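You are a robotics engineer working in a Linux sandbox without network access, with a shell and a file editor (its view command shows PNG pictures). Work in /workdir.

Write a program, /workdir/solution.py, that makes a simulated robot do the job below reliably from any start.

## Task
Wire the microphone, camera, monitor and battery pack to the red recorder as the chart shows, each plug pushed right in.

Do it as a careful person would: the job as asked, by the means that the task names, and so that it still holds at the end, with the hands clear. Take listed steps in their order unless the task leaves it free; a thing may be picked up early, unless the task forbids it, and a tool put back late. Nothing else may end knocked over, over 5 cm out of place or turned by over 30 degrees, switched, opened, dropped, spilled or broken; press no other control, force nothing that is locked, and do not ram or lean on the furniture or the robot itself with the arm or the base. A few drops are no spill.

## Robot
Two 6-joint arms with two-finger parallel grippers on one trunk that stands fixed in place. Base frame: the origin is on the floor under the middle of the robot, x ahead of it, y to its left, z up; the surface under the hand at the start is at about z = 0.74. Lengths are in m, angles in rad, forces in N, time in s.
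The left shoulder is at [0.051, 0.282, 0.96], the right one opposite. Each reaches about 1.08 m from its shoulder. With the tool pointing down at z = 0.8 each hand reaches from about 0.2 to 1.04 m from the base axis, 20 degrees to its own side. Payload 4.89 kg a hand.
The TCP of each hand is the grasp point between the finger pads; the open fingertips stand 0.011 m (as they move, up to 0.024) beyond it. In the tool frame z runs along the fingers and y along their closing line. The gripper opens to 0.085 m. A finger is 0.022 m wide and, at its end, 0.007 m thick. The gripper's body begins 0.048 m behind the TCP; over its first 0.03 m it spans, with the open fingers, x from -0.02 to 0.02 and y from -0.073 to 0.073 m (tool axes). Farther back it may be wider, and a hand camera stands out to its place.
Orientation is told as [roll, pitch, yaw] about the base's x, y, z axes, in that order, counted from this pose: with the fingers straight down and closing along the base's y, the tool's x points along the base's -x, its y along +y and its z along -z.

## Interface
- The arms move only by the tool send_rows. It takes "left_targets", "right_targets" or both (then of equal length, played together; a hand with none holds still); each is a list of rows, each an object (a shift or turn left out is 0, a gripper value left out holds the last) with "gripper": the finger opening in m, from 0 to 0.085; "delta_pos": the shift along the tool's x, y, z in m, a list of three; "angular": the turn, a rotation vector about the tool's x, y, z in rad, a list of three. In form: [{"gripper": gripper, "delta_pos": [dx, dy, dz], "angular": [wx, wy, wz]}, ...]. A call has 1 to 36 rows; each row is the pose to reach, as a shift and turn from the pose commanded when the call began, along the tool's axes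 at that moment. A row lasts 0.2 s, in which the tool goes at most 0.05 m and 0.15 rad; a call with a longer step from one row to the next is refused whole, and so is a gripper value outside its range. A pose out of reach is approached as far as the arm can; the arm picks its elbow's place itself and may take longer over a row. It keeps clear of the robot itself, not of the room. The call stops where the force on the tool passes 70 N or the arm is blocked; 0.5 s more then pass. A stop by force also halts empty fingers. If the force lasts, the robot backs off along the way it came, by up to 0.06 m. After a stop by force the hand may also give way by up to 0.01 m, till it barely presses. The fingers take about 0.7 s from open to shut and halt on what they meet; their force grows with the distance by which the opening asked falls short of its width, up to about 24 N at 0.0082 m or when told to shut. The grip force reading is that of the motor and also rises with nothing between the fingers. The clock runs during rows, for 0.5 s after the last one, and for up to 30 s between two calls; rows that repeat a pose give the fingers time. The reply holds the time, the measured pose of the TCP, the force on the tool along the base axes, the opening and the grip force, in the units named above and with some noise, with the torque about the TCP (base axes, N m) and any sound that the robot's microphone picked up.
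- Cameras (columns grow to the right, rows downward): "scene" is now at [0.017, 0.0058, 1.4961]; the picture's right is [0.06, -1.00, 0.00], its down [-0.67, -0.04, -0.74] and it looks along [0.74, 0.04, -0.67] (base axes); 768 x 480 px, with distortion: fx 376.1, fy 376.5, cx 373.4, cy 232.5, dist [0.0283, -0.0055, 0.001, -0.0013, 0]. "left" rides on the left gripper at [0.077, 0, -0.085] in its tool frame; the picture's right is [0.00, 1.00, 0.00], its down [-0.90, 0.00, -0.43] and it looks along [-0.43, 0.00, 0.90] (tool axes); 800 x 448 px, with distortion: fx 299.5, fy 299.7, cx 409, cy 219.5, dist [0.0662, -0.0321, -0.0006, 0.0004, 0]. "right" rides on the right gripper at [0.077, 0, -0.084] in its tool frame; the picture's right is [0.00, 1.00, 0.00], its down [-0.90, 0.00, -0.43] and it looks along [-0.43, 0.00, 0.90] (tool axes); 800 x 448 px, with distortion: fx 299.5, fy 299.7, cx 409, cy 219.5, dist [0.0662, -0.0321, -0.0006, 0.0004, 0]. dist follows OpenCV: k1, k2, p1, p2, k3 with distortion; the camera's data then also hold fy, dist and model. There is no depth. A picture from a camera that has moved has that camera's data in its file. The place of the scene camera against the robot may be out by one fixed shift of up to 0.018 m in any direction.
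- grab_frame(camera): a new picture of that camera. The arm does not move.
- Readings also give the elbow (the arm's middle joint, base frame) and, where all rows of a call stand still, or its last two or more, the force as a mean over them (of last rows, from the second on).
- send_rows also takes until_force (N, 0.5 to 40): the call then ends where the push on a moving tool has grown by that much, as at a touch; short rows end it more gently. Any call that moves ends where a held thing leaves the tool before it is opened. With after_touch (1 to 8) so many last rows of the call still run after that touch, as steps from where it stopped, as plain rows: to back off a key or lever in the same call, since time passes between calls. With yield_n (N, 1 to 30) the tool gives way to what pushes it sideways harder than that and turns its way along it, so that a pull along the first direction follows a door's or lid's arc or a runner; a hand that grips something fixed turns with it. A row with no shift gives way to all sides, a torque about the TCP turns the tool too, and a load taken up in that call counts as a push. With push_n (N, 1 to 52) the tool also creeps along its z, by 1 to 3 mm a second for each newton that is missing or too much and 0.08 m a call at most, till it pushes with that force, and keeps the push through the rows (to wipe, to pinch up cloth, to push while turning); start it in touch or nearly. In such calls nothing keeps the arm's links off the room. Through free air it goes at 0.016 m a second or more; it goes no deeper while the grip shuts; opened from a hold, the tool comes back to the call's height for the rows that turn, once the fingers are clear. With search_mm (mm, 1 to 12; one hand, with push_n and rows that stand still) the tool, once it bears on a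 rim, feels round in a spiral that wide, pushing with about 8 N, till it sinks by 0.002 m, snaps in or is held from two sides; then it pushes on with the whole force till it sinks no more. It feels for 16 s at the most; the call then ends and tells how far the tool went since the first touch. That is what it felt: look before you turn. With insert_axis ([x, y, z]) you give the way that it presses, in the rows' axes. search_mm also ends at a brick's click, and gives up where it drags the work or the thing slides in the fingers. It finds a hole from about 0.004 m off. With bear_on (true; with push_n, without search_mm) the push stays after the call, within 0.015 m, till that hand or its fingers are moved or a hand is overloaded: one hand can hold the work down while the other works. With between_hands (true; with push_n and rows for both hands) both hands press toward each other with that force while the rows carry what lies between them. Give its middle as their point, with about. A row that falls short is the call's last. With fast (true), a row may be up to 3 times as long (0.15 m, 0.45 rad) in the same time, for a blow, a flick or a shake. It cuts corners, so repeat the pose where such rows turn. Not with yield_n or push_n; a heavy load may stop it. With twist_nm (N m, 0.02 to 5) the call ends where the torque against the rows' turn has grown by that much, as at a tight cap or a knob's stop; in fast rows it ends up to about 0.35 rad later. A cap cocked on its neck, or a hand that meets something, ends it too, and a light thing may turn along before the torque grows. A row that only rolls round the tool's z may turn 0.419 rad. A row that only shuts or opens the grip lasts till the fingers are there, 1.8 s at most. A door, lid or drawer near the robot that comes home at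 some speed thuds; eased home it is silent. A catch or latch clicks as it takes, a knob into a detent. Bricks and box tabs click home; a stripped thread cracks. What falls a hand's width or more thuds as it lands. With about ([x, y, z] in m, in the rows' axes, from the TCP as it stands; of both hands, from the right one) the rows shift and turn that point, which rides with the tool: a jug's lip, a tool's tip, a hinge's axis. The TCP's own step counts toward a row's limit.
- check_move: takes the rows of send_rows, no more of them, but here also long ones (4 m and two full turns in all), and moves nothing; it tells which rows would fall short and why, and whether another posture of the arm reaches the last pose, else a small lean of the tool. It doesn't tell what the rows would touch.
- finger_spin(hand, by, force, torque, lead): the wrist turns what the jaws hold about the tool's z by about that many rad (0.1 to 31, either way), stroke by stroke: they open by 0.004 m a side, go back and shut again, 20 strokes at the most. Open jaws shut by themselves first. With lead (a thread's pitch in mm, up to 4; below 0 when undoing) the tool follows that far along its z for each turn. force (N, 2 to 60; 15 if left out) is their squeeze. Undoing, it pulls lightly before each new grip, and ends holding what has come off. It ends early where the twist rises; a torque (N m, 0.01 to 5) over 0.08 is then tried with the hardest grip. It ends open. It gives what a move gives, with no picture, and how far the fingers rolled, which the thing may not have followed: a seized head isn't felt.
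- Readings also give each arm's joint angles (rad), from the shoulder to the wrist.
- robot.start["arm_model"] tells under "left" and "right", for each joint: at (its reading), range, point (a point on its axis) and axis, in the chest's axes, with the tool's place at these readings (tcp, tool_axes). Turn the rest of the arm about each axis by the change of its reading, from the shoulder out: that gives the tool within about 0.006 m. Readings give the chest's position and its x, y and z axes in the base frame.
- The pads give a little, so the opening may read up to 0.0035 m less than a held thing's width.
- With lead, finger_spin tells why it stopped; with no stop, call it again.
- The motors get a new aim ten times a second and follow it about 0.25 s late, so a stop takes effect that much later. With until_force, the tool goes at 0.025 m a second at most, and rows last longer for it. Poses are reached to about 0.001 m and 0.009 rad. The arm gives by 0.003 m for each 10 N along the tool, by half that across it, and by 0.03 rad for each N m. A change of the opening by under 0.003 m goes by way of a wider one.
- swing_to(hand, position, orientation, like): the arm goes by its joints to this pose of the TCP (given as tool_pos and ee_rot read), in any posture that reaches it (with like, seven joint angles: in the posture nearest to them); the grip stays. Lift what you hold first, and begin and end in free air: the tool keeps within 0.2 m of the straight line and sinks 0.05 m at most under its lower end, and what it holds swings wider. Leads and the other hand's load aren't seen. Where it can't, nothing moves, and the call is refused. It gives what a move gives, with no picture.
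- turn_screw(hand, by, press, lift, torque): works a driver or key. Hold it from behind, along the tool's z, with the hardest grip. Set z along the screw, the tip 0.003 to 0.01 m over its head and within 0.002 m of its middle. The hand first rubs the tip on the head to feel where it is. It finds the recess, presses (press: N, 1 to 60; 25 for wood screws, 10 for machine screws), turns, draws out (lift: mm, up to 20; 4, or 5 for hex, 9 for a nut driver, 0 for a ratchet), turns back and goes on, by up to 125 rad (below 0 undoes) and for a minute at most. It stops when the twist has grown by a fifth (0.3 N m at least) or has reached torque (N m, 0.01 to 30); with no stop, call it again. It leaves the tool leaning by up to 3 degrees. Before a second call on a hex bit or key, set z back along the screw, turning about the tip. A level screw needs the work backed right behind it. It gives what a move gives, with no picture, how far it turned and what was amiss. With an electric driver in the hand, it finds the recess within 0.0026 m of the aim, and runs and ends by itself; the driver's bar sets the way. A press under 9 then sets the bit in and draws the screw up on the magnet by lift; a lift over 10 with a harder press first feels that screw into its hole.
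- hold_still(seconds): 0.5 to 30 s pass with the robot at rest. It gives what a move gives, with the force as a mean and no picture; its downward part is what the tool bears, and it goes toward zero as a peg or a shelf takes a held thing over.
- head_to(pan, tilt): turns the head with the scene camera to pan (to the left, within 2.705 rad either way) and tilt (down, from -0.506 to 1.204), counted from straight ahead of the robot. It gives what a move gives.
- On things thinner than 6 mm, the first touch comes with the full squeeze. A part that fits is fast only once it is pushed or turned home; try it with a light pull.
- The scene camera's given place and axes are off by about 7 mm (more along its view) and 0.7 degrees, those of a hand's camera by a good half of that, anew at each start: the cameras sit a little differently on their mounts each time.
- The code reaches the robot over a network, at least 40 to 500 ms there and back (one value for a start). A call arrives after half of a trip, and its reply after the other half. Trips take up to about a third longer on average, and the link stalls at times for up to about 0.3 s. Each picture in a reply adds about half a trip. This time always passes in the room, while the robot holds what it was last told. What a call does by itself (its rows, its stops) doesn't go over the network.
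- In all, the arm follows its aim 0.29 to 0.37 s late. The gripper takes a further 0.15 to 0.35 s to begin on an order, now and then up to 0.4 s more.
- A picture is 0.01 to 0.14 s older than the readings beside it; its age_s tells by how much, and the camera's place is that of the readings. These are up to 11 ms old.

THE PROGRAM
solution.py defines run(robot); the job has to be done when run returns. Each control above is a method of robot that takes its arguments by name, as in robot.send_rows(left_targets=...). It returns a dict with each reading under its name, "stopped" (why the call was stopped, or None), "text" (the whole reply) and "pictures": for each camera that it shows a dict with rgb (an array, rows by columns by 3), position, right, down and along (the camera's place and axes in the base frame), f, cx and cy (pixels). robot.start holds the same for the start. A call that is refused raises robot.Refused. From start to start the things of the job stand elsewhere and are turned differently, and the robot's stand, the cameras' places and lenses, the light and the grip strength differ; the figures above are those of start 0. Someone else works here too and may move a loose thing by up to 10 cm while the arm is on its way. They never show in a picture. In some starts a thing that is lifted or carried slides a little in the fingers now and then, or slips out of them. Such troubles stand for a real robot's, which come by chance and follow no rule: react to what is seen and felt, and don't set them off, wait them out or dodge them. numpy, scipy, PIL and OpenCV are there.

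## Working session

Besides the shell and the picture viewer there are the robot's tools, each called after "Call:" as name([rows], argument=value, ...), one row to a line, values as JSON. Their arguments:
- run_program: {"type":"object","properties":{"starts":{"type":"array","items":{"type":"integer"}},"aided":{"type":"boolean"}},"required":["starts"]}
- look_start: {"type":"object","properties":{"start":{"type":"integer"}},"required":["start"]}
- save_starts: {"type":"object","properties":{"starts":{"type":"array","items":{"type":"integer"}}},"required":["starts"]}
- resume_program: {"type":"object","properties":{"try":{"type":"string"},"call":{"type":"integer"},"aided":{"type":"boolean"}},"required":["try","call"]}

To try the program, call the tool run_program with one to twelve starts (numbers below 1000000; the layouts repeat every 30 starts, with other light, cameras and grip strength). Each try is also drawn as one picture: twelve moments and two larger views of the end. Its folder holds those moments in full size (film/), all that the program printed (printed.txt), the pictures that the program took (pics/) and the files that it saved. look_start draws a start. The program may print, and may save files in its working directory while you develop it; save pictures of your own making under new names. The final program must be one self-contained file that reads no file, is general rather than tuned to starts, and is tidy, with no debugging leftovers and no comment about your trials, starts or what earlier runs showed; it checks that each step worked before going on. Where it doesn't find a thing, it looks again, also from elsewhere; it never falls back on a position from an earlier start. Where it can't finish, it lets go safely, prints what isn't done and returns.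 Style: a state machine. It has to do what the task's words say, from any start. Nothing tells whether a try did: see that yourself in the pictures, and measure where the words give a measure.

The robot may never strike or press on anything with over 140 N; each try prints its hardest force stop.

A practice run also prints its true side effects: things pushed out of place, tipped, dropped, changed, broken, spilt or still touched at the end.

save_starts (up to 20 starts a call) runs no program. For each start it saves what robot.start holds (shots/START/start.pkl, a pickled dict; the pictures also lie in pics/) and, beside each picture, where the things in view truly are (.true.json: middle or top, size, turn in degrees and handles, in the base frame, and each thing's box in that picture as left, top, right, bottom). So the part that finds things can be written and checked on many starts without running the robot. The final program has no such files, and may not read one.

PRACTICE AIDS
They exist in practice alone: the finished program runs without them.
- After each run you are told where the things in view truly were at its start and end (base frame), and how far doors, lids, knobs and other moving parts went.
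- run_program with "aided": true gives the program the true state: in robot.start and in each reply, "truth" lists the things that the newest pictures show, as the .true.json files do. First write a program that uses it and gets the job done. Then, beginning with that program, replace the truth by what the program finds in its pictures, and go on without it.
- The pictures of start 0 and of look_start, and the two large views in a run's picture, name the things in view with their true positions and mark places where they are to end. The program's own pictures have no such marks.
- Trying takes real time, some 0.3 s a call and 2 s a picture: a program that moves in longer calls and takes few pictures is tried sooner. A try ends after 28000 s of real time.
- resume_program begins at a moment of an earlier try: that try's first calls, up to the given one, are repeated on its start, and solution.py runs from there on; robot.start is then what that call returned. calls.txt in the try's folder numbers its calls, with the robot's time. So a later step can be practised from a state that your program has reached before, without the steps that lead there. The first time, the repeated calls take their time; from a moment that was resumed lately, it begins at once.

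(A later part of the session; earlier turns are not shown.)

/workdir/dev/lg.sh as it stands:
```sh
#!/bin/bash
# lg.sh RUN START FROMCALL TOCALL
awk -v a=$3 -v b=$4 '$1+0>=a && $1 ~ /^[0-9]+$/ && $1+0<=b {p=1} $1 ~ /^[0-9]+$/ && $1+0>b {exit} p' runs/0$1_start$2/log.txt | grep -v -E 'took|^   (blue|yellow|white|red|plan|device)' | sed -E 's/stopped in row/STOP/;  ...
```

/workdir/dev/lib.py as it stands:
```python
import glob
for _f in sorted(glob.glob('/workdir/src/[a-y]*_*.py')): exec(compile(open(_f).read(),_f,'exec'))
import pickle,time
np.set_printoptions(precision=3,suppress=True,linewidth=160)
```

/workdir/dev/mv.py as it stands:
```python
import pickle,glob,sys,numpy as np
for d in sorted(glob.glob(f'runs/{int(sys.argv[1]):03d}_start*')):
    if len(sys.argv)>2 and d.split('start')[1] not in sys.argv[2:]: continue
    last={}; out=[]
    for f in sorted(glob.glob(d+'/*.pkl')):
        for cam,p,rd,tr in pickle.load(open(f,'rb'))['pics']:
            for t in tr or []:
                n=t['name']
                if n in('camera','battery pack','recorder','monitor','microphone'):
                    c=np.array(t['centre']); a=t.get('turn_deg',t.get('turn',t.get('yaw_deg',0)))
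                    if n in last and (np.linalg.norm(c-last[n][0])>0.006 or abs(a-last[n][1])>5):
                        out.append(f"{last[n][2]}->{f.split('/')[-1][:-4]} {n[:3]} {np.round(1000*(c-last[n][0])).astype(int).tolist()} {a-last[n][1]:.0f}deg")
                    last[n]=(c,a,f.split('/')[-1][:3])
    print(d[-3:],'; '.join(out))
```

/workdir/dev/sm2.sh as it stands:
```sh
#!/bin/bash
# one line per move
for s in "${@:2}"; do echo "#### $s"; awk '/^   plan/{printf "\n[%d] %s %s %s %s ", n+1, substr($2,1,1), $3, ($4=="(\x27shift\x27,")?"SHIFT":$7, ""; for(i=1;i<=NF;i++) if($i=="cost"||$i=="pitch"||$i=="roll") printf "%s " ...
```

Call:
run_program(starts=[150,151,154,155,157,160,168,156,158,163,176,171], aided=true)

```text
start 150: the program ran to its end; ended at 1212 s after 442 calls; force stops 0; side effects: none; picture: runs/028_start150/film.png
truly, at the start (base frame, m): red lead middle [0.925, -0.005, 0.743]; red plug middle [0.925, 0.255, 0.746], turned 0.0 degrees; red plug middle [0.925, -0.265, 0.746], turned 0.0 degrees; blue lead middle [0.804, 0.003, 0.743]; blue plug middle [0.789, 0.225, 0.746], turned 4.0 degrees; blue plug middle [0.82, -0.219, 0.746], turned 4.0 degrees; white lead middle [0.855, -0.005, 0.743]; white plug middle [0.855, 0.223, 0.746], turned 0.0 degrees; white plug middle [0.855, -0.233, 0.746], turned 0.0 degrees; yellow lead middle [0.891, -0.006, 0.743]; yellow plug middle [0.893, 0.252, 0.746], turned 0.0 degrees; yellow plug middle [0.89, -0.263, 0.746], turned 0.0 degrees; battery pack middle [0.721, -0.269, 0.771], turned -97.0 degrees; camera middle [0.676, 0.225, 0.781], turned -109.0 degrees; recorder middle [0.734, -0.029, 0.768], turned -99.0 degrees; microphone middle [0.815, 0.376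, 0.82], turned -97.0 degrees
truly, at the end (base frame, m): red lead middle [0.793, 0.195, 0.867]; red plug middle [0.779, 0.38, 0.781], turned 82.0 degrees; red plug middle [0.718, 0.042, 0.799], turned -100.0 degrees; blue lead middle [0.741, 0.111, 0.817]; blue plug middle [0.68, 0.208, 0.836], turned -19.0 degrees; blue plug middle [0.711, -0.004, 0.802], turned -11.0 degrees; white lead middle [0.763, -0.151, 0.839]; white plug middle [0.703, -0.049, 0.802], turned 65.0 degrees; white plug middle [0.695, -0.266, 0.817], turned -51.0 degrees; yellow lead middle [0.824, -0.224, 0.818]; yellow plug middle [0.696, -0.094, 0.802], turned -10.0 degrees; yellow plug middle [0.843, -0.392, 0.784], turned 179.0 degrees; camera middle [0.676, 0.225, 0.781], turned -109.0 degrees; battery pack middle [0.721, -0.269, 0.771], turned -97.0 degrees; thumb nut middle [0.715, 0.48, 0.753], turned -90.0 degrees; microphone middle [0.815, 0.376, 0.82], turned -97.0 degrees
[4] aim: a move was stopped: stopped in row 3 (left hand): the force on the tool changed by as much as was asked; the commanded pose now lies on the row's line, as far along as the tool got
[8] aim: a move was stopped: stopped in row 4 (left hand): the force on the tool changed by as much as was asked; the commanded pose now lies on the row's line, as far along as the tool got
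[12] aim: a move was stopped: stopped in row 3 (left hand): the force on the tool changed by as much as was asked; the commanded pose now lies on the row's line, as far along as the tool got
[37] insert: the yellow plug in recorder SCREEN did not go in
All four leads are wired.
plugged 8 setbacks 6 calls 442 [] real 2302s cpu 113s

start 151: the program ran to its end; ended at 972 s after 333 calls; force stops 0; side effects: none; picture: runs/028_start151/film.png
truly, at the start (base frame, m): red lead middle [0.925, -0.005, 0.743]; red plug middle [0.925, 0.255, 0.746], turned 0.0 degrees; red plug middle [0.925, -0.265, 0.746], turned 0.0 degrees; blue lead middle [0.811, -0.057, 0.743]; blue plug middle [0.819, 0.165, 0.746], turned -2.0 degrees; blue plug middle [0.804, -0.28, 0.746], turned -2.0 degrees; white lead middle [0.853, -0.046, 0.743]; white plug middle [0.856, 0.181, 0.746], turned -1.0 degrees; white plug middle [0.849, -0.274, 0.746], turned -1.0 degrees; yellow lead middle [0.89, -0.015, 0.743]; yellow plug middle [0.89, 0.242, 0.746], turned 0.0 degrees; yellow plug middle [0.89, -0.272, 0.746], turned 0.0 degrees; camera middle [0.709, 0.207, 0.781], turned -81.0 degrees; battery pack middle [0.717, -0.323, 0.771], turned -77.0 degrees; recorder middle [0.689, -0.047, 0.767], turned -104.0 degrees; microphone middle [0.79, 0.361, 0.82], turned -85.0 degrees
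truly, at the end (base frame, m): red lead middle [0.765, 0.173, 0.862]; red plug middle [0.755, 0.358, 0.781], turned 80.0 degrees; red plug middle [0.678, 0.027, 0.799], turned -89.0 degrees; blue lead middle [0.729, 0.1, 0.904]; blue plug middle [0.721, 0.196, 0.837], turned 9.0 degrees; blue plug middle [0.667, -0.018, 0.803], turned -14.0 degrees; white lead middle [0.731, -0.197, 0.847]; white plug middle [0.656, -0.062, 0.801], turned 76.0 degrees; white plug middle [0.692, -0.329, 0.817], turned -76.0 degrees; yellow lead middle [0.768, -0.218, 0.839]; yellow plug middle [0.645, -0.108, 0.803], turned 166.0 degrees; yellow plug middle [0.876, -0.377, 0.784], turned 175.0 degrees; battery pack middle [0.717, -0.323, 0.771], turned -77.0 degrees; camera middle [0.708, 0.207, 0.781], turned -81.0 degrees; thumb nut middle [0.715, 0.48, 0.753], turned -90.0 degrees; microphone middle [0.79, 0.361, 0.82], turned -85.0 degrees
[19] aim: no clear way for the right hand
All four leads are wired.
plugged 8 setbacks 1 calls 333 [] real 1854s cpu 80s

start 154: the program ran to its end; ended at 730 s after 273 calls; force stops 0; side effects: none; picture: runs/028_start154/film.png
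truly, at the start (base frame, m): red lead middle [0.989, -0.014, 0.743]; red plug middle [1.007, 0.245, 0.747], turned -10.0 degrees; red plug middle [0.974, -0.274, 0.746], turned -3.0 degrees; blue lead middle [0.858, 0.009, 0.744]; blue plug middle [0.862, 0.231, 0.746], turned 1.0 degrees; blue plug middle [0.87, -0.212, 0.746], turned 5.0 degrees; white lead middle [0.849, -0.069, 0.743]; white plug middle [0.896, 0.15, 0.746], turned -27.0 degrees; white plug middle [0.837, -0.295, 0.746], turned -2.0 degrees; yellow lead middle [0.94, -0.015, 0.743]; yellow plug middle [0.94, 0.242, 0.746], turned 0.0 degrees; yellow plug middle [0.94, -0.272, 0.746], turned 0.0 degrees; battery pack middle [0.734, -0.329, 0.771], turned -96.0 degrees; camera middle [0.754, 0.277, 0.781], turned -72.0 degrees; thumb nut middle [0.765, 0.48, 0.753], turned -90.0 degrees; monitor middle [0.927, -0.388, 0.795], turned -93.0 degrees
truly, at the end (base frame, m): red lead middle [0.845, 0.191, 0.886]; red plug middle [0.879, 0.371, 0.781], turned 18.0 degrees; red plug middle [0.758, 0.058, 0.799], turned -92.0 degrees; blue lead middle [0.788, 0.138, 0.909]; blue plug middle [0.767, 0.268, 0.836], turned 18.0 degrees; blue plug middle [0.757, 0.012, 0.802], turned -2.0 degrees; white lead middle [0.777, -0.18, 0.872]; white plug middle [0.754, -0.034, 0.802], turned 73.0 degrees; white plug middle [0.708, -0.326, 0.817], turned -81.0 degrees; yellow lead middle [0.875, -0.22, 0.856]; yellow plug middle [0.753, -0.08, 0.802], turned 179.0 degrees; yellow plug middle [0.891, -0.386, 0.784], turned 177.0 degrees; battery pack middle [0.734, -0.329, 0.771], turned -96.0 degrees; camera middle [0.754, 0.277, 0.781], turned -72.0 degrees; thumb nut middle [0.765, 0.48, 0.753], turned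 -90.0 degrees; thumb nut middle [0.765, 0.54, 0.753], turned -90.0 degrees
All four leads are wired.
plugged 8 setbacks 0 calls 273 [] real 1616s cpu 68s

start 155: the program ran to its end; ended at 873 s after 328 calls; force stops 0; side effects: none; picture: runs/028_start155/film.png
truly, at the start (base frame, m): red lead middle [0.925, -0.005, 0.743]; red plug middle [0.925, 0.255, 0.746], turned 0.0 degrees; red plug middle [0.925, -0.265, 0.746], turned 0.0 degrees; blue lead middle [0.82, -0.025, 0.743]; blue plug middle [0.82, 0.197, 0.746], turned 0.0 degrees; blue plug middle [0.82, -0.247, 0.746], turned 0.0 degrees; white lead middle [0.855, -0.005, 0.743]; white plug middle [0.855, 0.223, 0.746], turned 0.0 degrees; white plug middle [0.855, -0.233, 0.746], turned 0.0 degrees; yellow lead middle [0.89, -0.015, 0.743]; yellow plug middle [0.89, 0.242, 0.746], turned 0.0 degrees; yellow plug middle [0.89, -0.272, 0.746], turned 0.0 degrees; battery pack middle [0.692, -0.273, 0.771], turned -100.0 degrees; monitor middle [0.872, -0.377, 0.795], turned -87.0 degrees; camera middle [0.721, 0.22, 0.781], turned -83.0 degrees; recorder middle [0.699, -0.048, 0.767], turned -99.0 degrees
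truly, at the end (base frame, m): red lead middle [0.754, 0.175, 0.879]; red plug middle [0.743, 0.359, 0.781], turned 78.0 degrees; red plug middle [0.682, 0.025, 0.799], turned -83.0 degrees; blue lead middle [0.733, 0.073, 0.901]; blue plug middle [0.733, 0.208, 0.836], turned 6.0 degrees; blue plug middle [0.675, -0.021, 0.802], turned -9.0 degrees; white lead middle [0.718, -0.167, 0.817]; white plug middle [0.667, -0.066, 0.802], turned 80.0 degrees; white plug middle [0.666, -0.268, 0.818], turned -69.0 degrees; yellow lead middle [0.76, -0.238, 0.802]; yellow plug middle [0.66, -0.112, 0.802], turned 172.0 degrees; yellow plug middle [0.836, -0.376, 0.784], turned -179.0 degrees; battery pack middle [0.692, -0.273, 0.771], turned -100.0 degrees; camera middle [0.722, 0.22, 0.781], turned -83.0 degrees; microphone middle [0.778, 0.369, 0.82], turned -73.0 degrees; thumb nut middle [0.715, 0.48, 0.753], turned -90.0 degrees
[20] insert: the yellow plug in monitor IN did not go in
All four leads are wired.
plugged 8 setbacks 1 calls 328 [] real 1823s cpu 78s

start 157: the program ran to its end; ended at 1716 s after 589 calls; force stops 0; side effects: none; picture: runs/028_start157/film.png
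truly, at the start (base frame, m): red lead middle [0.992, -0.026, 0.744]; red plug middle [0.983, 0.233, 0.746], turned 2.0 degrees; red plug middle [1.002, -0.284, 0.746], turned 1.0 degrees; blue lead middle [0.92, -0.125, 0.743]; blue plug middle [0.92, 0.097, 0.746], turned 0.0 degrees; blue plug middle [0.92, -0.347, 0.746], turned 0.0 degrees; white lead middle [0.955, -0.105, 0.743]; white plug middle [0.955, 0.123, 0.746], turned 0.0 degrees; white plug middle [0.955, -0.333, 0.746], turned 0.0 degrees; yellow lead middle [0.992, -0.114, 0.743]; yellow plug middle [1.002, 0.144, 0.746], turned -3.0 degrees; yellow plug middle [0.99, -0.372, 0.746], turned -1.0 degrees; battery pack middle [0.834, -0.425, 0.771], turned -76.0 degrees; recorder middle [0.799, -0.153, 0.767], turned -73.0 degrees; camera middle [0.828, 0.085, 0.781], turned -79.0 degrees; microphone middle [0.83, 0.231, 0.82], turned -68.0 degrees
truly, at the end (base frame, m): red lead middle [0.747, 0.03, 0.799]; red plug middle [0.784, 0.217, 0.781], turned 170.0 degrees; red plug middle [0.752, -0.095, 0.799], turned 105.0 degrees; blue lead middle [0.756, -0.012, 0.815]; blue plug middle [0.84, 0.074, 0.836], turned 11.0 degrees; blue plug middle [0.764, -0.139, 0.802], turned 16.0 degrees; white lead middle [0.853, -0.298, 0.837]; white plug middle [0.778, -0.183, 0.801], turned 93.0 degrees; white plug middle [0.809, -0.431, 0.817], turned -76.0 degrees; yellow lead middle [0.882, -0.329, 0.816]; yellow plug middle [0.791, -0.227, 0.803], turned -162.0 degrees; yellow plug middle [0.938, -0.506, 0.785], turned 175.0 degrees; thumb nut middle [0.815, 0.38, 0.753], turned -90.0 degrees; battery pack middle [0.834, -0.425, 0.771], turned -76.0 degrees; thumb nut middle [0.815, 0.44, 0.753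], turned -90.0 degrees; microphone middle [0.817, 0.23, 0.82], turned -70.0 degrees
[8] take: the fingers met something on their way to the plug
[21] take: the white plug is not in the fingers
[35] take: the fingers met something on their way to the plug
[41] insert: a move was stopped: stopped in row 2 (right hand): the force on the tool changed by as much as was asked; the commanded pose now lies on the row's line, as far along as the tool got
[51] insert: the red plug in microphone OUT did not go in
[59] take: the fingers hold more than the red plug
[63] take: the fingers hold more than the red plug
All four leads are wired.
plugged 8 setbacks 10 calls 589 [] real 3307s cpu 172s

start 160: the program ran to its end; ended at 683 s after 284 calls; force stops 0; side effects: none; picture: runs/028_start160/film.png
truly, at the start (base frame, m): red lead middle [0.925, -0.005, 0.743]; red plug middle [0.925, 0.255, 0.746], turned 0.0 degrees; red plug middle [0.925, -0.265, 0.746], turned 0.0 degrees; blue lead middle [0.81, -0.061, 0.743]; blue plug middle [0.811, 0.162, 0.746], turned 0.0 degrees; blue plug middle [0.806, -0.284, 0.746], turned -1.0 degrees; white lead middle [0.798, 0.084, 0.743]; white plug middle [0.799, 0.312, 0.746], turned 0.0 degrees; white plug middle [0.799, -0.143, 0.746], turned 0.0 degrees; yellow lead middle [0.889, -0.011, 0.743]; yellow plug middle [0.889, 0.246, 0.746], turned 0.0 degrees; yellow plug middle [0.889, -0.269, 0.746], turned 0.0 degrees; camera middle [0.717, 0.289, 0.781], turned -92.0 degrees; battery pack middle [0.707, -0.288, 0.771], turned -108.0 degrees; thumb nut middle [0.715, 0.48, 0.753], turned -90.0 degrees; recorder middle [0.723, -0.016, 0.767], turned -90.0 degrees
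truly, at the end (base frame, m): red lead middle [0.807, 0.17, 0.875]; red plug middle [0.85, 0.349, 0.781], turned 32.0 degrees; red plug middle [0.695, 0.053, 0.8], turned -91.0 degrees; blue lead middle [0.739, 0.138, 0.9]; blue plug middle [0.727, 0.276, 0.836], turned -1.0 degrees; blue plug middle [0.695, 0.006, 0.802], turned 1.0 degrees; white lead middle [0.65, -0.172, 0.831]; white plug middle [0.695, -0.039, 0.801], turned -16.0 degrees; white plug middle [0.682, -0.279, 0.818], turned 159.0 degrees; yellow lead middle [0.813, -0.239, 0.818]; yellow plug middle [0.695, -0.085, 0.802], turned -1.0 degrees; yellow plug middle [0.858, -0.399, 0.784], turned -173.0 degrees; battery pack middle [0.707, -0.288, 0.771], turned -108.0 degrees; camera middle [0.717, 0.289, 0.781], turned -92.0 degrees; thumb nut middle [0.715, 0.48, 0.753], turned -90.0 degrees; thumb nut middle [0.715, 0.54, 0.753], turned -90.0 degrees
All four leads are wired.
plugged 8 setbacks 0 calls 284 [] real 1542s cpu 66s

start 168: the program ran to its end; ended at 2030 s after 703 calls; force stops 0; side effects: none; picture: runs/028_start168/film.png
truly, at the start (base frame, m): red lead middle [0.921, -0.011, 0.743]; red plug middle [0.908, 0.249, 0.746], turned 3.0 degrees; red plug middle [0.934, -0.27, 0.746], turned 3.0 degrees; blue lead middle [0.81, -0.056, 0.744]; blue plug middle [0.789, 0.166, 0.746], turned 10.0 degrees; blue plug middle [0.809, -0.278, 0.746], turned -1.0 degrees; white lead middle [0.814, 0.051, 0.743]; white plug middle [0.832, 0.278, 0.746], turned -5.0 degrees; white plug middle [0.795, -0.175, 0.746], turned -5.0 degrees; yellow lead middle [0.894, 0.094, 0.743]; yellow plug middle [0.907, 0.35, 0.746], turned -7.0 degrees; yellow plug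 middle [0.891, -0.164, 0.746], turned -2.0 degrees; camera middle [0.722, 0.194, 0.781], turned -112.0 degrees; battery pack middle [0.648, -0.26, 0.771], turned -90.0 degrees; microphone middle [0.77, 0.369, 0.82], turned -96.0 degrees; recorder middle [0.721, -0.03, 0.767], turned -97.0 degrees
truly, at the end (base frame, m): red lead middle [0.918, -0.016, 0.743]; red plug middle [0.921, 0.241, 0.746], turned -1.0 degrees; red plug middle [0.934, -0.272, 0.746], turned 2.0 degrees; blue lead middle [0.738, 0.08, 0.923]; blue plug middle [0.726, 0.178, 0.836], turned -20.0 degrees; blue plug middle [0.696, -0.005, 0.802], turned -7.0 degrees; white lead middle [0.685, -0.199, 0.83]; white plug middle [0.691, -0.051, 0.802], turned -6.0 degrees; white plug middle [0.589, -0.283, 0.816], turned -84.0 degrees; yellow lead middle [0.756, -0.191, 0.817]; yellow plug middle [0.687, -0.097, 0.802], turned 173.0 degrees; yellow plug middle [0.825, -0.244, 0.746], turned -29.0 degrees; microphone middle [0.77, 0.369, 0.82], turned -96.0 degrees; camera middle [0.722, 0.194, 0.781], turned -112.0 degrees; white spacer middle [0.78, 0.48, 0.757], turned -90.0 degrees; monitor middle [0.903, -0.384, 0.795], turned -83.0 degrees
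[10] insert: the blue plug in camera OUT did not go in
[24] lay_down: a move was stopped: stopped in row 4 (right hand): the force on the tool changed by as much as was asked; the commanded pose now lies on the row's line, as far along as the tool got
[29] insert: the yellow plug in monitor IN did not go in
[34] insert: a move was stopped: stopped in row 2 (right hand): the force on the tool changed by as much as was asked; the commanded pose now lies on the row's line, as far along as the tool got
[39] insert: a move was stopped: stopped in row 2 (right hand): the force on the tool changed by as much as was asked; the commanded pose now lies on the row's line, as far along as the tool got
[52] insert: a move was stopped: stopped in row 2 (right hand): the force on the tool changed by as much as was asked; the commanded pose now lies on the row's line, as far along as the tool got
[55] take: the white plug is not in the fingers
[61] insert: the white plug in battery OUT did not go in
[64] take: the white plug is not in the fingers
[80] insert: the white plug in battery OUT did not go in
[85] insert: the white plug in battery OUT did not go in
TIME CAP
plugged 4 setbacks 11 calls 703 ['pop'] real 4005s cpu 174s

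start 156: the program ran to its end; ended at 1967 s after 723 calls; force stops 0; side effects: blue lead b is still touched; picture: runs/028_start156/film.png
truly, at the start (base frame, m): red lead middle [0.951, -0.103, 0.746]; red plug middle [0.943, 0.155, 0.747], turned 7.0 degrees; red plug middle [0.955, -0.362, 0.746], turned 1.0 degrees; blue lead middle [0.734, -0.105, 0.743]; blue plug middle [0.782, 0.113, 0.746], turned -12.0 degrees; blue plug middle [0.687, -0.322, 0.746], turned -12.0 degrees; white lead middle [0.852, -0.075, 0.743]; white plug middle [0.843, 0.153, 0.746], turned 2.0 degrees; white plug middle [0.86, -0.302, 0.746], turned 2.0 degrees; yellow lead middle [0.89, -0.115, 0.743]; yellow plug middle [0.89, 0.142, 0.746], turned 0.0 degrees; yellow plug middle [0.89, -0.372, 0.746], turned 0.0 degrees; camera middle [0.671, 0.191, 0.781], turned -101.0 degrees; recorder middle [0.698, -0.117, 0.768], turned -88.0 degrees; battery pack middle [0.715, -0.424, 0.771], turned -84.0 degrees; microphone middle [0.829, 0.244, 0.82], turned -92.0 degrees
truly, at the end (base frame, m): red lead middle [0.734, 0.07, 0.843]; red plug middle [0.793, 0.245, 0.781], turned 33.0 degrees; red plug middle [0.633, -0.047, 0.803], turned -17.0 degrees; blue lead middle [0.679, 0.045, 0.89]; blue plug middle [0.678, 0.176, 0.836], turned -9.0 degrees; blue plug middle [0.617, -0.091, 0.802], turned -22.0 degrees; white lead middle [0.689, -0.268, 0.845]; white plug middle [0.603, -0.133, 0.803], turned 105.0 degrees; white plug middle [0.689, -0.427, 0.817], turned -56.0 degrees; yellow lead middle [0.764, -0.328, 0.825]; yellow plug middle [0.587, -0.168, 0.794], turned -152.0 degrees; yellow plug middle [0.83, -0.494, 0.784], turned -178.0 degrees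; recorder middle [0.637, -0.121, 0.767], turned -109.0 degrees; camera middle [0.671, 0.191, 0.781], turned -101.0 degrees; battery pack middle [0.715, -0.424, 0.771], turned -83.0 degrees; microphone middle [0.829, 0.244, 0.82], turned -92.0 degrees
[47] insert: the red plug in recorder MIC did not go in
[52] insert: the red plug in recorder MIC did not go in
[54] choose: no loose plug is seen within reach
[57] choose: no loose plug is seen within reach
[63] insert: the yellow plug in recorder SCREEN did not go in
TIME CAP
plugged 5 setbacks 6 calls 723 ['pop'] real 4003s cpu 228s

start 158: the program ran to its end; ended at 1679 s after 754 calls; force stops 0; side effects: none; picture: runs/028_start158/film.png
truly, at the start (base frame, m): red lead middle [0.981, -0.112, 0.743]; red plug middle [1.004, 0.147, 0.746], turned -5.0 degrees; red plug middle [0.957, -0.371, 0.746], turned -5.0 degrees; blue lead middle [0.876, -0.173, 0.743]; blue plug middle [0.922, 0.044, 0.746], turned -9.0 degrees; blue plug middle [0.825, -0.39, 0.747], turned -13.0 degrees; white lead middle [0.929, -0.106, 0.743]; white plug middle [0.939, 0.121, 0.746], turned 1.0 degrees; white plug middle [0.917, -0.333, 0.746], turned -3.0 degrees; yellow lead middle [0.979, 0.049, 0.744]; yellow plug middle [0.976, 0.307, 0.746], turned 0.0 degrees; yellow plug middle [0.993, -0.207, 0.747], turned 8.0 degrees; camera middle [0.768, 0.13, 0.781], turned -85.0 degrees; battery pack middle [0.814, -0.281, 0.772], turned -78.0 degrees; microphone middle [0.844, 0.27, 0.82], turned -107.0 degrees; recorder middle [0.803, -0.097, 0.767], turned -75.0 degrees
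truly, at the end (base frame, m): red lead middle [0.783, 0.108, 0.895]; red plug middle [0.81, 0.281, 0.781], turned 58.0 degrees; red plug middle [0.758, -0.037, 0.799], turned -88.0 degrees; blue lead middle [0.777, 0.005, 0.927]; blue plug middle [0.776, 0.115, 0.836], turned 2.0 degrees; blue plug middle [0.769, -0.082, 0.802], turned 16.0 degrees; white lead middle [0.834, -0.193, 0.86]; white plug middle [0.781, -0.126, 0.801], turned 90.0 degrees; white plug middle [0.751, -0.281, 0.818], turned -39.0 degrees; yellow lead middle [0.724, -0.309, 0.783]; yellow plug middle [0.793, -0.172, 0.802], turned -165.0 degrees; yellow plug middle [0.725, -0.515, 0.746], turned -54.0 degrees; camera middle [0.765, 0.128, 0.781], turned -88.0 degrees; battery pack middle [0.777, -0.284, 0.771], turned -96.0 degrees; recorder middle [0.803, -0.097, 0.767], turned -75.0 degrees; microphone middle [0.844, 0.27, 0.82], turned -107.0 degrees
[25] take: the yellow plug is not where it was seen
[30] aim: a move was stopped: stopped in row 1 (right hand): the force on the tool changed by as much as was asked; the commanded pose now lies on the row's line, as far along as the tool got
[64] choose: no loose plug is seen within reach
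[67] choose: no loose plug is seen within reach
[71] take: the yellow plug is not in the fingers
[74] choose: no loose plug is seen within reach
[77] choose: no loose plug is seen within reach
[80] choose: no loose plug is seen within reach
[83] choose: no loose plug is seen within reach
[86] choose: no loose plug is seen within reach
[89] choose: no loose plug is seen within reach
[92] choose: no loose plug is seen within reach
[95] choose: no loose plug is seen within reach
[98] choose: no loose plug is seen within reach
Not done: yellow plug in monitor IN
plugged 7 setbacks 14 calls 754 ['pop'] real 3712s cpu 315s

start 163: the program ran to its end; ended at 2062 s after 784 calls; force stops 0; side effects: none; picture: runs/028_start163/film.png
truly, at the start (base frame, m): red lead middle [1.046, -0.013, 0.744]; red plug middle [1.038, 0.247, 0.746], turned 2.0 degrees; red plug middle [1.056, -0.272, 0.746], turned 0.0 degrees; blue lead middle [0.874, -0.011, 0.743]; blue plug middle [0.85, 0.21, 0.746], turned 6.0 degrees; blue plug middle [0.898, -0.233, 0.746], turned 6.0 degrees; white lead middle [0.947, 0.033, 0.743]; white plug middle [0.94, 0.261, 0.746], turned 2.0 degrees; white plug middle [0.953, -0.195, 0.746], turned 2.0 degrees; yellow lead middle [0.99, -0.015, 0.743]; yellow plug middle [0.99, 0.242, 0.746], turned 0.0 degrees; yellow plug middle [0.99, -0.272, 0.746], turned 0.0 degrees; camera middle [0.76, 0.21, 0.781], turned -91.0 degrees; microphone middle [0.864, 0.361, 0.82], turned -72.0 degrees; battery pack middle [0.795, -0.27, 0.771], turned -108.0 degrees; thumb nut middle [0.815, 0.48, 0.753], turned -90.0 degrees
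truly, at the end (base frame, m): red lead middle [1.034, -0.014, 0.744]; red plug middle [1.038, 0.242, 0.746], turned -3.0 degrees; red plug middle [1.001, -0.223, 0.749], turned -86.0 degrees; blue lead middle [0.778, 0.08, 0.923]; blue plug middle [0.769, 0.196, 0.836], turned 0.0 degrees; blue plug middle [0.756, -0.028, 0.802], turned 8.0 degrees; white lead middle [0.809, -0.147, 0.905]; white plug middle [0.763, -0.073, 0.802], turned 84.0 degrees; white plug middle [0.77, -0.262, 0.817], turned -59.0 degrees; yellow lead middle [0.685, -0.247, 0.745]; yellow plug middle [0.769, -0.119, 0.802], turned 8.0 degrees; yellow plug middle [0.712, -0.363, 0.752], turned 117.0 degrees; battery pack middle [0.795, -0.27, 0.771], turned -108.0 degrees; monitor middle [0.831, -0.469, 0.795], turned -87.0 degrees; recorder middle [0.787, -0.047, 0.767], turned -82.0 degrees; camera middle [0.759, 0.21, 0.781], turned -91.0 degrees
[4] draw_out: a move was stopped: stopped in row 6 (right hand): the held thing left the tool; the commanded pose is now the measured one
[7] take_caught: the fingers hold more than the red plug
[11] take_caught: the left hand finds no place to hold the chart
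[12] survey: the chart was not seen
[21] take: the fingers met something on their way to the plug
[25] take: the fingers met something on their way to the plug
[35] insert: a move was stopped: stopped in row 2 (left hand): the force on the tool changed by as much as was asked; the commanded pose now lies on the row's line, as far along as the tool got
[55] insert: the yellow plug in monitor IN did not go in
[70] take: the fingers met something on their way to the plug
[88] take: the yellow plug is not where it was seen
[98] insert: the yellow plug in monitor IN did not go in
TIME CAP
plugged 5 setbacks 14 calls 784 ['thud', 'pop'] real 4003s cpu 271s

start 176: the program ran to its end; ended at 2170 s after 750 calls; force stops 0; side effects: none; picture: runs/028_start176/film.png
truly, at the start (base frame, m): red lead middle [1.05, -0.01, 0.744]; red plug middle [1.05, 0.25, 0.747], turned 0.0 degrees; red plug middle [1.059, -0.269, 0.747], turned 11.0 degrees; blue lead middle [0.892, -0.12, 0.743]; blue plug middle [0.912, 0.101, 0.749], turned -8.0 degrees; blue plug middle [0.884, -0.343, 0.746], turned -2.0 degrees; white lead middle [0.881, -0.02, 0.743]; white plug middle [0.909, 0.206, 0.746], turned -8.0 degrees; white plug middle [0.852, -0.246, 0.746], turned -7.0 degrees; yellow lead middle [0.99, -0.015, 0.743]; yellow plug middle [0.99, 0.242, 0.746], turned 0.0 degrees; yellow plug middle [0.99, -0.272, 0.746], turned 0.0 degrees; battery pack middle [0.773, -0.212, 0.771], turned -92.0 degrees; camera middle [0.798, 0.191, 0.781], turned -58.0 degrees; monitor middle [0.981, -0.389, 0.795], turned -78.0 degrees; thumb nut middle [0.815, 0.48, 0.753], turned -90.0 degrees
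truly, at the end (base frame, m): red lead middle [0.877, 0.084, 0.853]; red plug middle [1.024, 0.081, 0.746], turned -27.0 degrees; red plug middle [0.762, 0.047, 0.801], turned -26.0 degrees; blue lead middle [0.839, 0.078, 0.879]; blue plug middle [0.814, 0.186, 0.836], turned 32.0 degrees; blue plug middle [0.767, 0.001, 0.802], turned 5.0 degrees; white lead middle [0.824, -0.109, 0.861]; white plug middle [0.772, -0.044, 0.802], turned 74.0 degrees; white plug middle [0.747, -0.211, 0.817], turned -17.0 degrees; yellow lead middle [0.904, -0.238, 0.821]; yellow plug middle [0.777, -0.09, 0.802], turned 6.0 degrees; yellow plug middle [0.946, -0.395, 0.785], turned -168.0 degrees; wiring chart middle [1.108, -0.126, 0.873], turned -77.0 degrees; monitor middle [0.981, -0.389, 0.795], turned -78.0 degrees; camera middle [0.798, 0.191, 0.781], turned -58.0 degrees; battery pack middle [0.773, -0.212, 0.771], turned -92.0 degrees
[4] lead_round: the red plug is not where it was seen
[19] insert: a move was stopped: stopped in row 2 (left hand): the force on the tool changed by as much as was asked; the commanded pose now lies on the row's line, as far along as the tool got
[24] insert: the blue plug in camera OUT did not go in
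[68] choose: no loose plug is seen within reach
[71] choose: no loose plug is seen within reach
[75] take: the fingers met something on their way to the plug
[78] choose: no loose plug is seen within reach
[81] choose: no loose plug is seen within reach
[84] choose: no loose plug is seen within reach
[87] choose: no loose plug is seen within reach
[90] choose: no loose plug is seen within reach
[93] choose: no loose plug is seen within reach
TIME CAP
plugged 7 setbacks 16 calls 750 [] real 4001s cpu 267s

start 171: the program ran to its end; ended at 2026 s after 682 calls; force stops 1, the hardest at 70 N; side effects: red lead is still touched; picture: runs/028_start171/film.png
truly, at the start (base frame, m): red lead middle [0.964, -0.017, 0.746]; red plug middle [0.954, 0.243, 0.746], turned 1.0 degrees; red plug middle [0.971, -0.277, 0.748], turned 1.0 degrees; blue lead middle [0.818, -0.008, 0.743]; blue plug middle [0.82, 0.215, 0.746], turned -1.0 degrees; blue plug middle [0.815, -0.23, 0.746], turned -1.0 degrees; white lead middle [0.855, -0.005, 0.743]; white plug middle [0.855, 0.223, 0.746], turned 0.0 degrees; white plug middle [0.855, -0.233, 0.746], turned 0.0 degrees; yellow lead middle [0.892, -0.022, 0.743]; yellow plug middle [0.893, 0.235, 0.746], turned 0.0 degrees; yellow plug middle [0.893, -0.28, 0.746], turned 0.0 degrees; battery pack middle [0.673, -0.25, 0.771], turned -78.0 degrees; recorder middle [0.716, -0.015, 0.767], turned -87.0 degrees; camera middle [0.708, 0.187, 0.781], turned -54.0 degrees
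truly, at the end (base frame, m): red lead middle [0.749, -0.13, 0.802]; red plug middle [0.831, -0.097, 0.75], turned -14.0 degrees; red plug middle [0.793, -0.136, 0.759], turned 63.0 degrees; blue lead middle [0.762, 0.086, 0.875]; blue plug middle [0.673, -0.007, 0.802], turned 2.0 degrees; white lead middle [0.668, -0.139, 0.823]; white plug middle [0.674, -0.052, 0.802], turned -104.0 degrees; white plug middle [0.648, -0.254, 0.819], turned -37.0 degrees; yellow lead middle [0.788, -0.211, 0.789]; yellow plug middle [0.677, -0.099, 0.802], turned 4.0 degrees; yellow plug middle [0.843, -0.388, 0.785], turned 160.0 degrees; recorder middle [0.701, -0.028, 0.767], turned -87.0 degrees; battery pack middle [0.673, -0.25, 0.771], turned -79.0 degrees; wiring chart middle [1.042, -0.043, 0.873], turned -93.0 degrees; monitor middle [0.877, -0.402, 0.795], turned -110.0 degrees; camera middle [0.708, 0.187, 0.781], turned -54.0 degrees
[5] draw_out: a move was stopped: stopped in row 3 (right hand): the force on the tool passed its limit at 70 N (the readings are from after the stop); the commanded pose is now the measured one
[38] insert: the yellow plug in recorder SCREEN did not go in
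[47] aim: a move was stopped: stopped in row 4 (right hand): the force on the tool changed by as much as was asked; the commanded pose now lies on the row's line, as far along as the tool got
[51] aim: a move was stopped: stopped in row 3 (right hand): the force on the tool changed by as much as was asked; the commanded pose now lies on the row's line, as far along as the tool got
[55] aim: a move was stopped: stopped in row 4 (right hand): the force on the tool changed by as much as was asked; the commanded pose now lies on the row's line, as far along as the tool got
[59] aim: a move was stopped: stopped in row 6 (right hand): the force on the tool changed by as much as was asked; the commanded pose now lies on the row's line, as far along as the tool got
[64] insert: the white plug in recorder POWER did not go in
[73] aim: a move was stopped: stopped in row 12 (left hand): the force on the tool changed by as much as was asked; the commanded pose now lies on the row's line, as far along as the tool got
TIME CAP
plugged 6 setbacks 10 calls 682 [] real 4001s cpu 221s
```

```bash
cd /workdir; dev/sm2.sh 28 150 151 154 155 157 160 168 156 158 163 176 171 | sed 's/a move was stopped: stopped in row/STOP/g' | cut -c1-170; python3 dev/mv.py 28
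```

```text
#### 150

[2] l blue recorder 4.2/4.5 45 6 (20) !STOP 3 (left ha 
[6] l blue camera 0.8/10.0 45 0 (50) !STOP 4 (left ha 
[10] l blue recorder 7.8/11.1 45 6 (77) !STOP 3 (left ha 
[14] l blue recorder 5.2/12.4 55 6 (104) snap 
[19] l blue camera 7.2/11.7 65 -12 (132) snap 
[24] r white battery 13.4/14.0 35 0 (164) snap 
[29] r yellow monitor 13.4/19.8 55 6 (193) snap 
[34] r yellow recorder 6.2/18.2 45 -6 (223) !the yellow plug in recorder SCREEN did not go 
[39] r yellow SHIFT 1.3/18.4 80 -6 (267) 
[43] r yellow recorder 2.0/7.4 35 0 (293) snap 
[48] l white SHIFT 10.0/24.1 120 0 (325) 
[52] r white recorder 2.5/5.4 65 0 (351) snap 
[57] l red microphone 2.2/3.2 45 -6 (382) snap 
[62] l red recorder 1.1/4.2 55 0 (411) snap 
#### 151

[2] r blue recorder 3.7/4.0 45 6 (20) snap 
[7] l blue camera 6.7/11.5 65 12 (55) snap 
[12] r white battery 4.6/5.9 65 6 (99) snap 
[17] r yellow monitor 8.1/15.2 65 12 (131) !no clear way for the right hand 
[21] r yellow monitor 6.6/15.6 55 12 (166) snap 
[26] r yellow recorder 2.8/12.5 55 6 (202) snap 
[31] r white recorder 2.2/4.2 65 0 (234) snap 
[36] l red microphone 3.7/4.4 45 -6 (266) snap 
[41] l red recorder 3.5/6.9 55 -6 (298) snap 
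#### 154

[2] r blue recorder 3.0/3.2 45 -6 (20) snap 
[7] l blue camera 1.2/2.2 55 0 (49) snap 
[12] r white battery 0.2/1.0 45 0 (82) snap 
[17] r yellow monitor 13.7/19.8 55 6 (113) snap 
[22] r yellow recorder 1.5/14.2 45 -6 (141) snap 
[27] r white recorder 13.3/16.1 65 12 (173) snap 
[32] l red microphone 16.5/17.0 55 -12 (206) snap 
[37] r red recorder 6.8/9.6 65 12 (237) snap 
#### 155

[2] r blue recorder 4.7/5.6 55 6 (20) snap 
[7] l blue camera 1.7/2.5 45 0 (50) snap 
[12] r white battery 4.9/5.8 45 -6 (79) snap 
[17] r yellow monitor 11.1/18.3 55 12 (109) !the yellow plug in monitor IN did not go in 
[22] r yellow recorder 3.6/15.6 45 0 (158) snap 
[27] r yellow monitor 3.5/14.1 25 0 (190) snap 
[32] r white recorder 6.8/8.9 55 12 (224) snap 
[37] l red microphone 8.0/9.0 55 -6 (261) snap 
[42] l red recorder 6.4/9.4 55 -12 (291) snap 
#### 157

[2] r blue recorder 5.5/6.7 55 12 (20) snap 
[7] r white battery 3.8/27.9 45 0 (57) !the fingers met something on their way to the 
[11] l blue SHIFT 5.0/28.7 100 -6 (79) 
[15] l blue camera 6.9/8.7 45 0 (105) snap 
[20] r white SHIFT 5.1/22.2 130 -6 (137) !the white plug is not in the fingers 
[24] r white battery 8.7/13.0 45 6 (161) snap 
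[29] r yellow monitor 12.5/19.7 35 -6 (190) snap 
[34] r yellow recorder 25.8/35.0 35 0 (226) !the fingers met something on their way to the 
[38] r yellow recorder 19.8/36.2 45 -12 (248) !STOP 2 (right h 
[43] r yellow recorder 3.9/26.5 55 -6 (284) snap 
[48] r red microphone 3.4/27.9 55 6 (321) !the red plug in microphone OUT did not go in 
[53] r white recorder 2.5/6.9 55 6 (375) snap 
[58] r red microphone 4.8/9.3 55 0 (406) !the fingers hold more than the red plug 
[62] r red microphone 5.5/13.0 55 0 (430) !the fingers hold more than the red plug 
[66] r red microphone 8.7/19.2 55 6 (454) snap 
[71] r red SHIFT 16.4/35.8 80 -18 (493) 
[75] r red SHIFT 1.6/33.2 90 -6 (525) 
[79] r red recorder 5.7/9.9 65 -12 (552) snap 
#### 160

[2] r blue recorder 3.4/3.8 45 0 (20) snap 
[7] l blue camera 1.4/2.7 55 0 (53) snap 
[12] r white battery 9.0/14.7 75 -12 (82) snap 
[17] r yellow monitor 12.0/18.2 45 6 (121) snap 
[22] r yellow recorder 3.6/8.7 35 -6 (153) snap 
[27] r white recorder 2.5/5.8 45 6 (186) snap 
[32] l red microphone 6.5/7.0 55 -6 (217) snap 
[37] r red recorder 3.2/5.5 55 6 (249) snap 
#### 168

[2] r blue recorder 0.3/0.6 45 0 (20) snap 
[7] l blue camera 6.2/11.8 55 -12 (50) !the blue plug in camera OUT did not go in 
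[12] l blue camera 6.6/14.3 55 -12 (101) snap 
[17] r white battery 3.3/4.2 55 -6 (141) snap 
[22] r white SHIFT 13.1/28.5 97 0 PINCH (171) !STOP 4 (right h 
[26] r yellow monitor 5.8/35.0 55 6 (211) !the yellow plug in monitor IN did not go in 
[31] r yellow monitor 12.3/43.6 55 12 (263) !STOP 2 (right h 
[36] r white battery 1.1/2.1 45 0 (301) !STOP 2 (right h POP@316 
[41] l blue camera 1.7/1.7 45 0 press_again 
[45] l blue recorder 0.5/0.5 45 0 press_again 
[49] r white battery 8.7/10.3 65 12 (390) !STOP 2 (right h 
[54] r white battery 0.1/1.2 45 0 (430) !the white plug is not in the fingers 
[58] r white battery 0.0/4.1 45 0 (463) !the white plug in battery OUT did not go in 
[63] r white battery 6.7/18.7 85 0 (502) !the white plug is not in the fingers 
[67] r yellow recorder 0.2/36.9 45 0 (528) snap 
[72] r white recorder 13.5/35.3 35 12 (562) snap 
[77] r white battery 4.0/11.6 65 -6 (604) !the white plug in battery OUT did not go in 
[82] r white battery 3.9/14.5 65 -6 (654) !the white plug in battery OUT did not go in 
#### 156
clasp_device 
[5] l red SHIFT 1.3/3.2 90 -6 lead_round draw_out 
[9] r blue recorder 0.6/1.0 45 0 (155) snap 
[14] l blue camera 2.2/4.0 55 -6 (184) snap 
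[19] r white battery 1.7/2.2 45 6 (220) snap 
[24] r yellow monitor 0.2/6.8 45 0 (254) snap 
[29] r yellow recorder 5.8/17.2 55 -6 (288) snap 
[34] r white recorder 1.7/3.7 65 0 (318) snap 
[39] l red microphone 9.1/9.6 55 -6 (348) snap 
[44] l red recorder 4.8/30.2 55 6 (381) !the red plug in recorder MIC did not go in 
[49] r red recorder 2.4/31.2 65 6 (435) !the red plug in recorder MIC did not go in !noplug 
[60] r yellow recorder 0.5/1.0 45 0 (527) POP@538 !the yellow plug in recorder SCREEN did not go 
[65] l red microphone 1.1/1.1 35 0 press_again 
[69] r yellow monitor 1.3/1.3 35 0 press_again 
[73] r white battery 0.5/0.5 45 0 press_again 
[77] l blue camera 1.7/1.7 45 0 press_again 
[81] l blue recorder 2.1/2.1 45 6 press_again 
#### 158
clasp_device 
[4] r blue recorder 3.5/5.4 65 0 (63) snap 
[9] l blue camera 6.1/10.6 65 -12 (94) snap 
[14] r white battery 0.6/1.0 45 0 (134) snap 
[19] r yellow monitor 12.1/18.5 55 6 (165) snap 
[24] r yellow monitor 3.1/5.5 25 0 (196) !the yellow plug is not where it was seen 
[28] r yellow monitor 2.9/8.5 25 0 (216) POP@226 !STOP 1 (right h 
[32] l white battery 0.5/0.5 45 0 press_again 
[36] l blue camera 1.7/1.7 45 0 press_again 
[40] r blue recorder 0.5/0.5 45 0 press_again 
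[44] r yellow recorder 2.6/20.8 55 0 (360) snap 
[49] r white recorder 0.9/31.9 45 0 (402) snap 
[54] r red recorder 2.8/35.3 55 6 (442) snap 
[59] l red microphone 4.6/29.7 55 -12 (483) snap !noplug 
[70] r yellow monitor 7.6/21.6 25 12 (558) !the yellow plug is not in the fingers !noplug 
#### 163

[3] r red SHIFT 9.7/11.5 110 18 draw_out THUD@45 !STOP 6 (right h !the fingers hold more than the red plug 
[7] r red SHIFT 2.7/6.3 110 0 !the left hand finds no place to hold the char !the chart was not seen 
[15] r blue recorder 2.1/2.5 45 6 (143) snap 
[20] l blue camera 10.7/13.9 65 -6 (173) !the fingers met something on their way to the 
[24] l blue camera 11.4/17.6 65 -6 (197) !the fingers met something on their way to the 
[28] l blue SHIFT 4.7/18.3 80 12 (220) 
[32] l blue camera 8.6/16.1 55 -12 (253) !STOP 2 (left ha 
[37] l blue camera 4.9/17.0 65 -6 (294) snap 
[42] r white battery 4.2/5.7 65 6 (326) snap 
[47] r yellow monitor 10.0/17.1 55 0 (355) snap 
[52] r yellow monitor 2.6/5.0 25 0 (390) POP@402 !the yellow plug in monitor IN did not go in 
[57] l white battery 0.5/0.5 45 0 press_again 
[61] l blue camera 1.7/1.7 45 0 press_again 
[65] r blue recorder 0.5/0.5 45 0 press_again 
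[69] r yellow recorder 12.9/34.5 45 12 (543) !the fingers met something on their way to the 
[73] r yellow SHIFT 2.8/38.4 80 6 (576) 
[77] r yellow recorder 7.2/23.0 25 6 (612) snap 
[82] r white recorder 2.1/28.7 65 0 (641) snap 
[87] r yellow monitor 5.7/23.0 45 6 (683) !the yellow plug is not where it was seen 
[91] r yellow SHIFT 19.6/58.0 110 6 (703) 
[95] r yellow monitor 2.0/13.2 35 6 (740) !the yellow plug in monitor IN did not go in 
[100] r yellow monitor 7.4/21.9 35 -12 (781) 
#### 176

[3] l red SHIFT 10.8/13.0 110 -18 lead_round !the red plug is not where it was seen 
[8] r red SHIFT 13.4/15.2 100 18 draw_out 
[11] r blue recorder 3.9/4.5 45 6 (125) snap 
[16] l blue camera 6.7/8.6 65 -12 (156) !STOP 2 (left ha 
[21] l blue camera 5.3/10.2 65 -6 (198) !the blue plug in camera OUT did not go in 
[26] l blue camera 6.7/18.0 75 -12 (238) snap 
[31] r white SHIFT 10.5/21.9 90 -18 (277) 
[35] r white battery 0.3/0.6 45 0 (312) snap 
[40] r yellow monitor 6.6/18.0 55 12 (342) snap 
[45] r yellow SHIFT 8.9/27.2 70 -18 (382) 
[49] r yellow recorder 1.2/10.1 35 0 (427) snap 
[54] r white recorder 7.1/11.3 55 -6 (461) snap 
[59] r red SHIFT 15.8/57.9 90 18 (493) 
[63] r red recorder 3.2/12.9 65 6 (531) snap !noplug 
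[74] l red SHIFT 12.2/52.6 80 -18 (605) !the fingers met something on their way to the !noplug 
#### 171

[3] l red SHIFT 0.9/2.5 90 -6 lead_round draw_out !STOP 3 (right h 
[8] l red SHIFT 4.9/11.6 90 -6 draw_out 
[11] r blue recorder 5.3/5.6 45 0 (161) snap 
[16] l blue SHIFT 2.1/22.2 100 0 (195) 
[20] l blue camera 0.6/1.6 45 0 (221) snap 
[25] r white battery 2.9/3.2 45 6 (256) snap 
[30] r yellow monitor 0.5/7.0 45 0 (288) snap 
[35] r yellow recorder 3.9/17.4 35 6 (329) !the yellow plug in recorder SCREEN did not go 
[40] r yellow recorder 2.8/7.3 25 0 (372) snap 
[45] r white recorder 1.9/5.4 65 0 (413) !STOP 4 (right h 
[49] r white recorder 1.3/7.7 55 0 (453) !STOP 3 (right h 
[53] r white recorder 0.4/11.5 45 0 (493) !STOP 4 (right h 
[57] r white recorder 1.9/14.9 35 0 (531) !STOP 6 (right h 
[61] r white recorder 3.6/17.8 25 0 (571) !the white plug in recorder POWER did not go i 
[66] r white recorder 2.0/19.4 45 -6 (623) snap 
[71] l red microphone 8.0/9.7 55 12 (663) !STOP 12 (left h 
150 
151 
154 
155 
156 001->003_survey rec [-36, 8, -1] 0deg; 051->053_look rec [-11, 5, 0] 0deg; 061->062_aim rec [-14, -20, 0] 0deg
157 050->052_look mic [-7, 0, 0] 0deg; 068->070_look mic [-6, -1, 0] 0deg
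158 001->003_survey bat [-37, -3, -1] 0deg; 029->031_look mon [-27, 8, 0] 0deg
160 
163 053->054_aim mon [-13, -1, 0] 0deg
168 037->038_aim bat [-38, 6, 66] 0deg; 038->040_look bat [12, -7, -66] 0deg
171 037->039_look rec [-10, -15, 1] 0deg; 050->052_look rec [14, 9, 0] 0deg; 062->063_aim rec [-21, -9, -1] 0deg
176 
```

```bash
cd /workdir; dev/lg.sh 28 150 27 36; dev/lg.sh 28 150 57 63;  dev/lg.sh 28 150 84 90; dev/lg.sh 28 150 110 118; grep -A7 "== look" runs/028_start158/log.txt | grep -v "^[0-9]" | head -0; grep -n "^   yellow" runs/028_start158/log.txt | sed -n 5,8p; grep -n "^   yellow" runs/028_start163/log.txt | sed -n 11,14p; python3 dev/cl.py 28:158:18:23:27 28:163:46:51 28:150:1
```

```text
27 l n2 p[816 -189 780] F[-0 0 0] T0.04 w301 
28 l n2 p[815 -189 780.] F[-0 -0 -0] T0.05 w301 
29 l n2 until=5 p[818 -203 767] F[0 0 -0] T0.03 w301 
30 l n1 p[818 -203 767] F[0 0 0] T0.03 w218 
31 l n2 p[817 -202 797] F[-0 1 -0] T0.03 w218 
== aim (call 31)
32 l n9 until=3 p[797 -180 885] F[-0 2 -1] T0.04 w218 STOP 3: 
33 l n3 until=9.187083319303209 p[815 -205. 798] F[1 2. -1] T0.01 w218 
TROUBLE a move was stopped: STOP 3: 
 inhand err mouth moved [0. 0. 0.]
== recover (call 33)
34 l n3 until=3 p[817 -202 786] F[0 -0 0] T0.04 w213 
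35 l n1 until=4 p[819. -203 768.] F[0 -0 0] T0.05 w213 STOP 1: 
36 l n1 p[819. -203 768.] F[-0 0 0] T0.05 w312 
57 l n1 p[790 208 765] F[0 1 0] T0.02 w212 
58 l n2 p[790 207. 794] F[0 -3 -0] T0.08 w212 
== aim (call 58)
59 l n15 until=3 p[797 103. 887] F[0 -0 -3] T0.07 w212 STOP 4: 
60 l n4 until=10.014598989960934 p[789 206 793] F[0 0 -0] T0.04 w212 
TROUBLE a move was stopped: STOP 4: 
 inhand err mouth moved [0. 0. 0.]
== recover (call 60)
61 l n4 until=4 p[791 208 785] F[0 -0 0] T0.07 w212 
62 l n1 until=4 p[791 208 765] F[-0 0 0] T0.01 w212 
63 l n1 p[791 208 765] F[-0 0 0] T0.02 w311 
84 l n1 p[816 -204 769] F[-0 -0 1.] T0.02 w222 
85 l n2 p[815 -204 798.] F[-0 2 -0] T0.02 w222 
== aim (call 85)
86 l n7 until=4 p[806 -186 875] F[-0 1 -1] T0.05 w215 STOP 3: 
87 l n2 until=8.004996878900158 p[815 -204 797] F[0. 0 -1] T0.04 w215 
TROUBLE a move was stopped: STOP 3: 
 inhand err mouth moved [0. 0. 0.]
== recover (call 87)
88 l n2 until=4 p[816 -205 787.] F[-0 0 0] T0.04 w215 
89 l n1 until=4 p[815. -205 770.] F[0 -0 0] T0.04 w215 STOP 1: 
90 l n1 p[815. -205 770] F[-0 0 -0] T0.04 w314 
110 l n2 until=5 p[815 -207 768] F[-0 0 -0] T0.03 w338 
111 l n1 p[815 -207 768] F[0 -0 -0] T0.03 w219 
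112 l n2 p[815 -207 799] F[0 -0 0] T0.04 w219 
== aim (call 112)
113 l n16 until=4 p[704 -24 882] F[1 -0 -0] T0.04 w219 
 inhand err [-0 0 -0] mouth moved [0. 0. 0.]
== insert (call 114)
115 l n2 until=8 p[704 -23 829] F[-0 0 0] T0.01 w219 
116 l n2 p[705 -23 829] F[-0 0. 0] T0.01 w219 
117 l n5 push_=16 searc=4 p[705 -24 812] F[-1 0 1] T0.03 w215 SNAP STOP 5: sank
== let_go (call 117)
118 l n1 p[705 -25. 812] F[-1 0 -0] T0.02 w311 
190:   yellow 2014 in 0 [([993.0, -206.0, 747.0], 0, 0, [-0.0, -1.0, 0.0]), ([976.0, 306.0, 747.0], 2, 0, [0.0, 0.0, -1.0])]
232:   yellow 1842 in 0 [([948.0, -122.0, 747.0], 2, 0, [0.0, 1.0, -1.0]), ([804.0, -513.0, 784.0], -86, 1, [0.0, -1.0, -0.0])]
259:   yellow 1966 in 0 [([948.0, -122.0, 747.0], 2, 0, [0.0, 1.0, -1.0]), ([803.0, -510.0, 789.0], -80, -2, [1.0, -4.0, -5.0])]
302:   yellow 1560 in 0 [([946.0, -129.0, 747.0], 2, 0, [1.0, 2.0, -1.0])]
417:   yellow 2168 in 0 [([989.0, -272.0, 747.0], 2, -1, [1.0, 0.0, -0.0]), ([990.0, 241.0, 746.0], 0, 0, [-0.0, 1.0, -0.0])]
463:   yellow 936 in 0 [([886.0, -84.0, 747.0], -2, -1, [-0.0, 1.0, 1.0]), ([808.0, -469.0, 785.0], -83, 2, [0.0, -1.0, -1.0])]
518:   yellow 1145 in 0 [([886.0, -84.0, 748.0], -6, 2, [0.0, 0.0, 1.0])]
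554:   yellow 1129 in 0 [([886.0, -84.0, 747.0], -1, 1, [0.0, -0.0, 1.0])]
```

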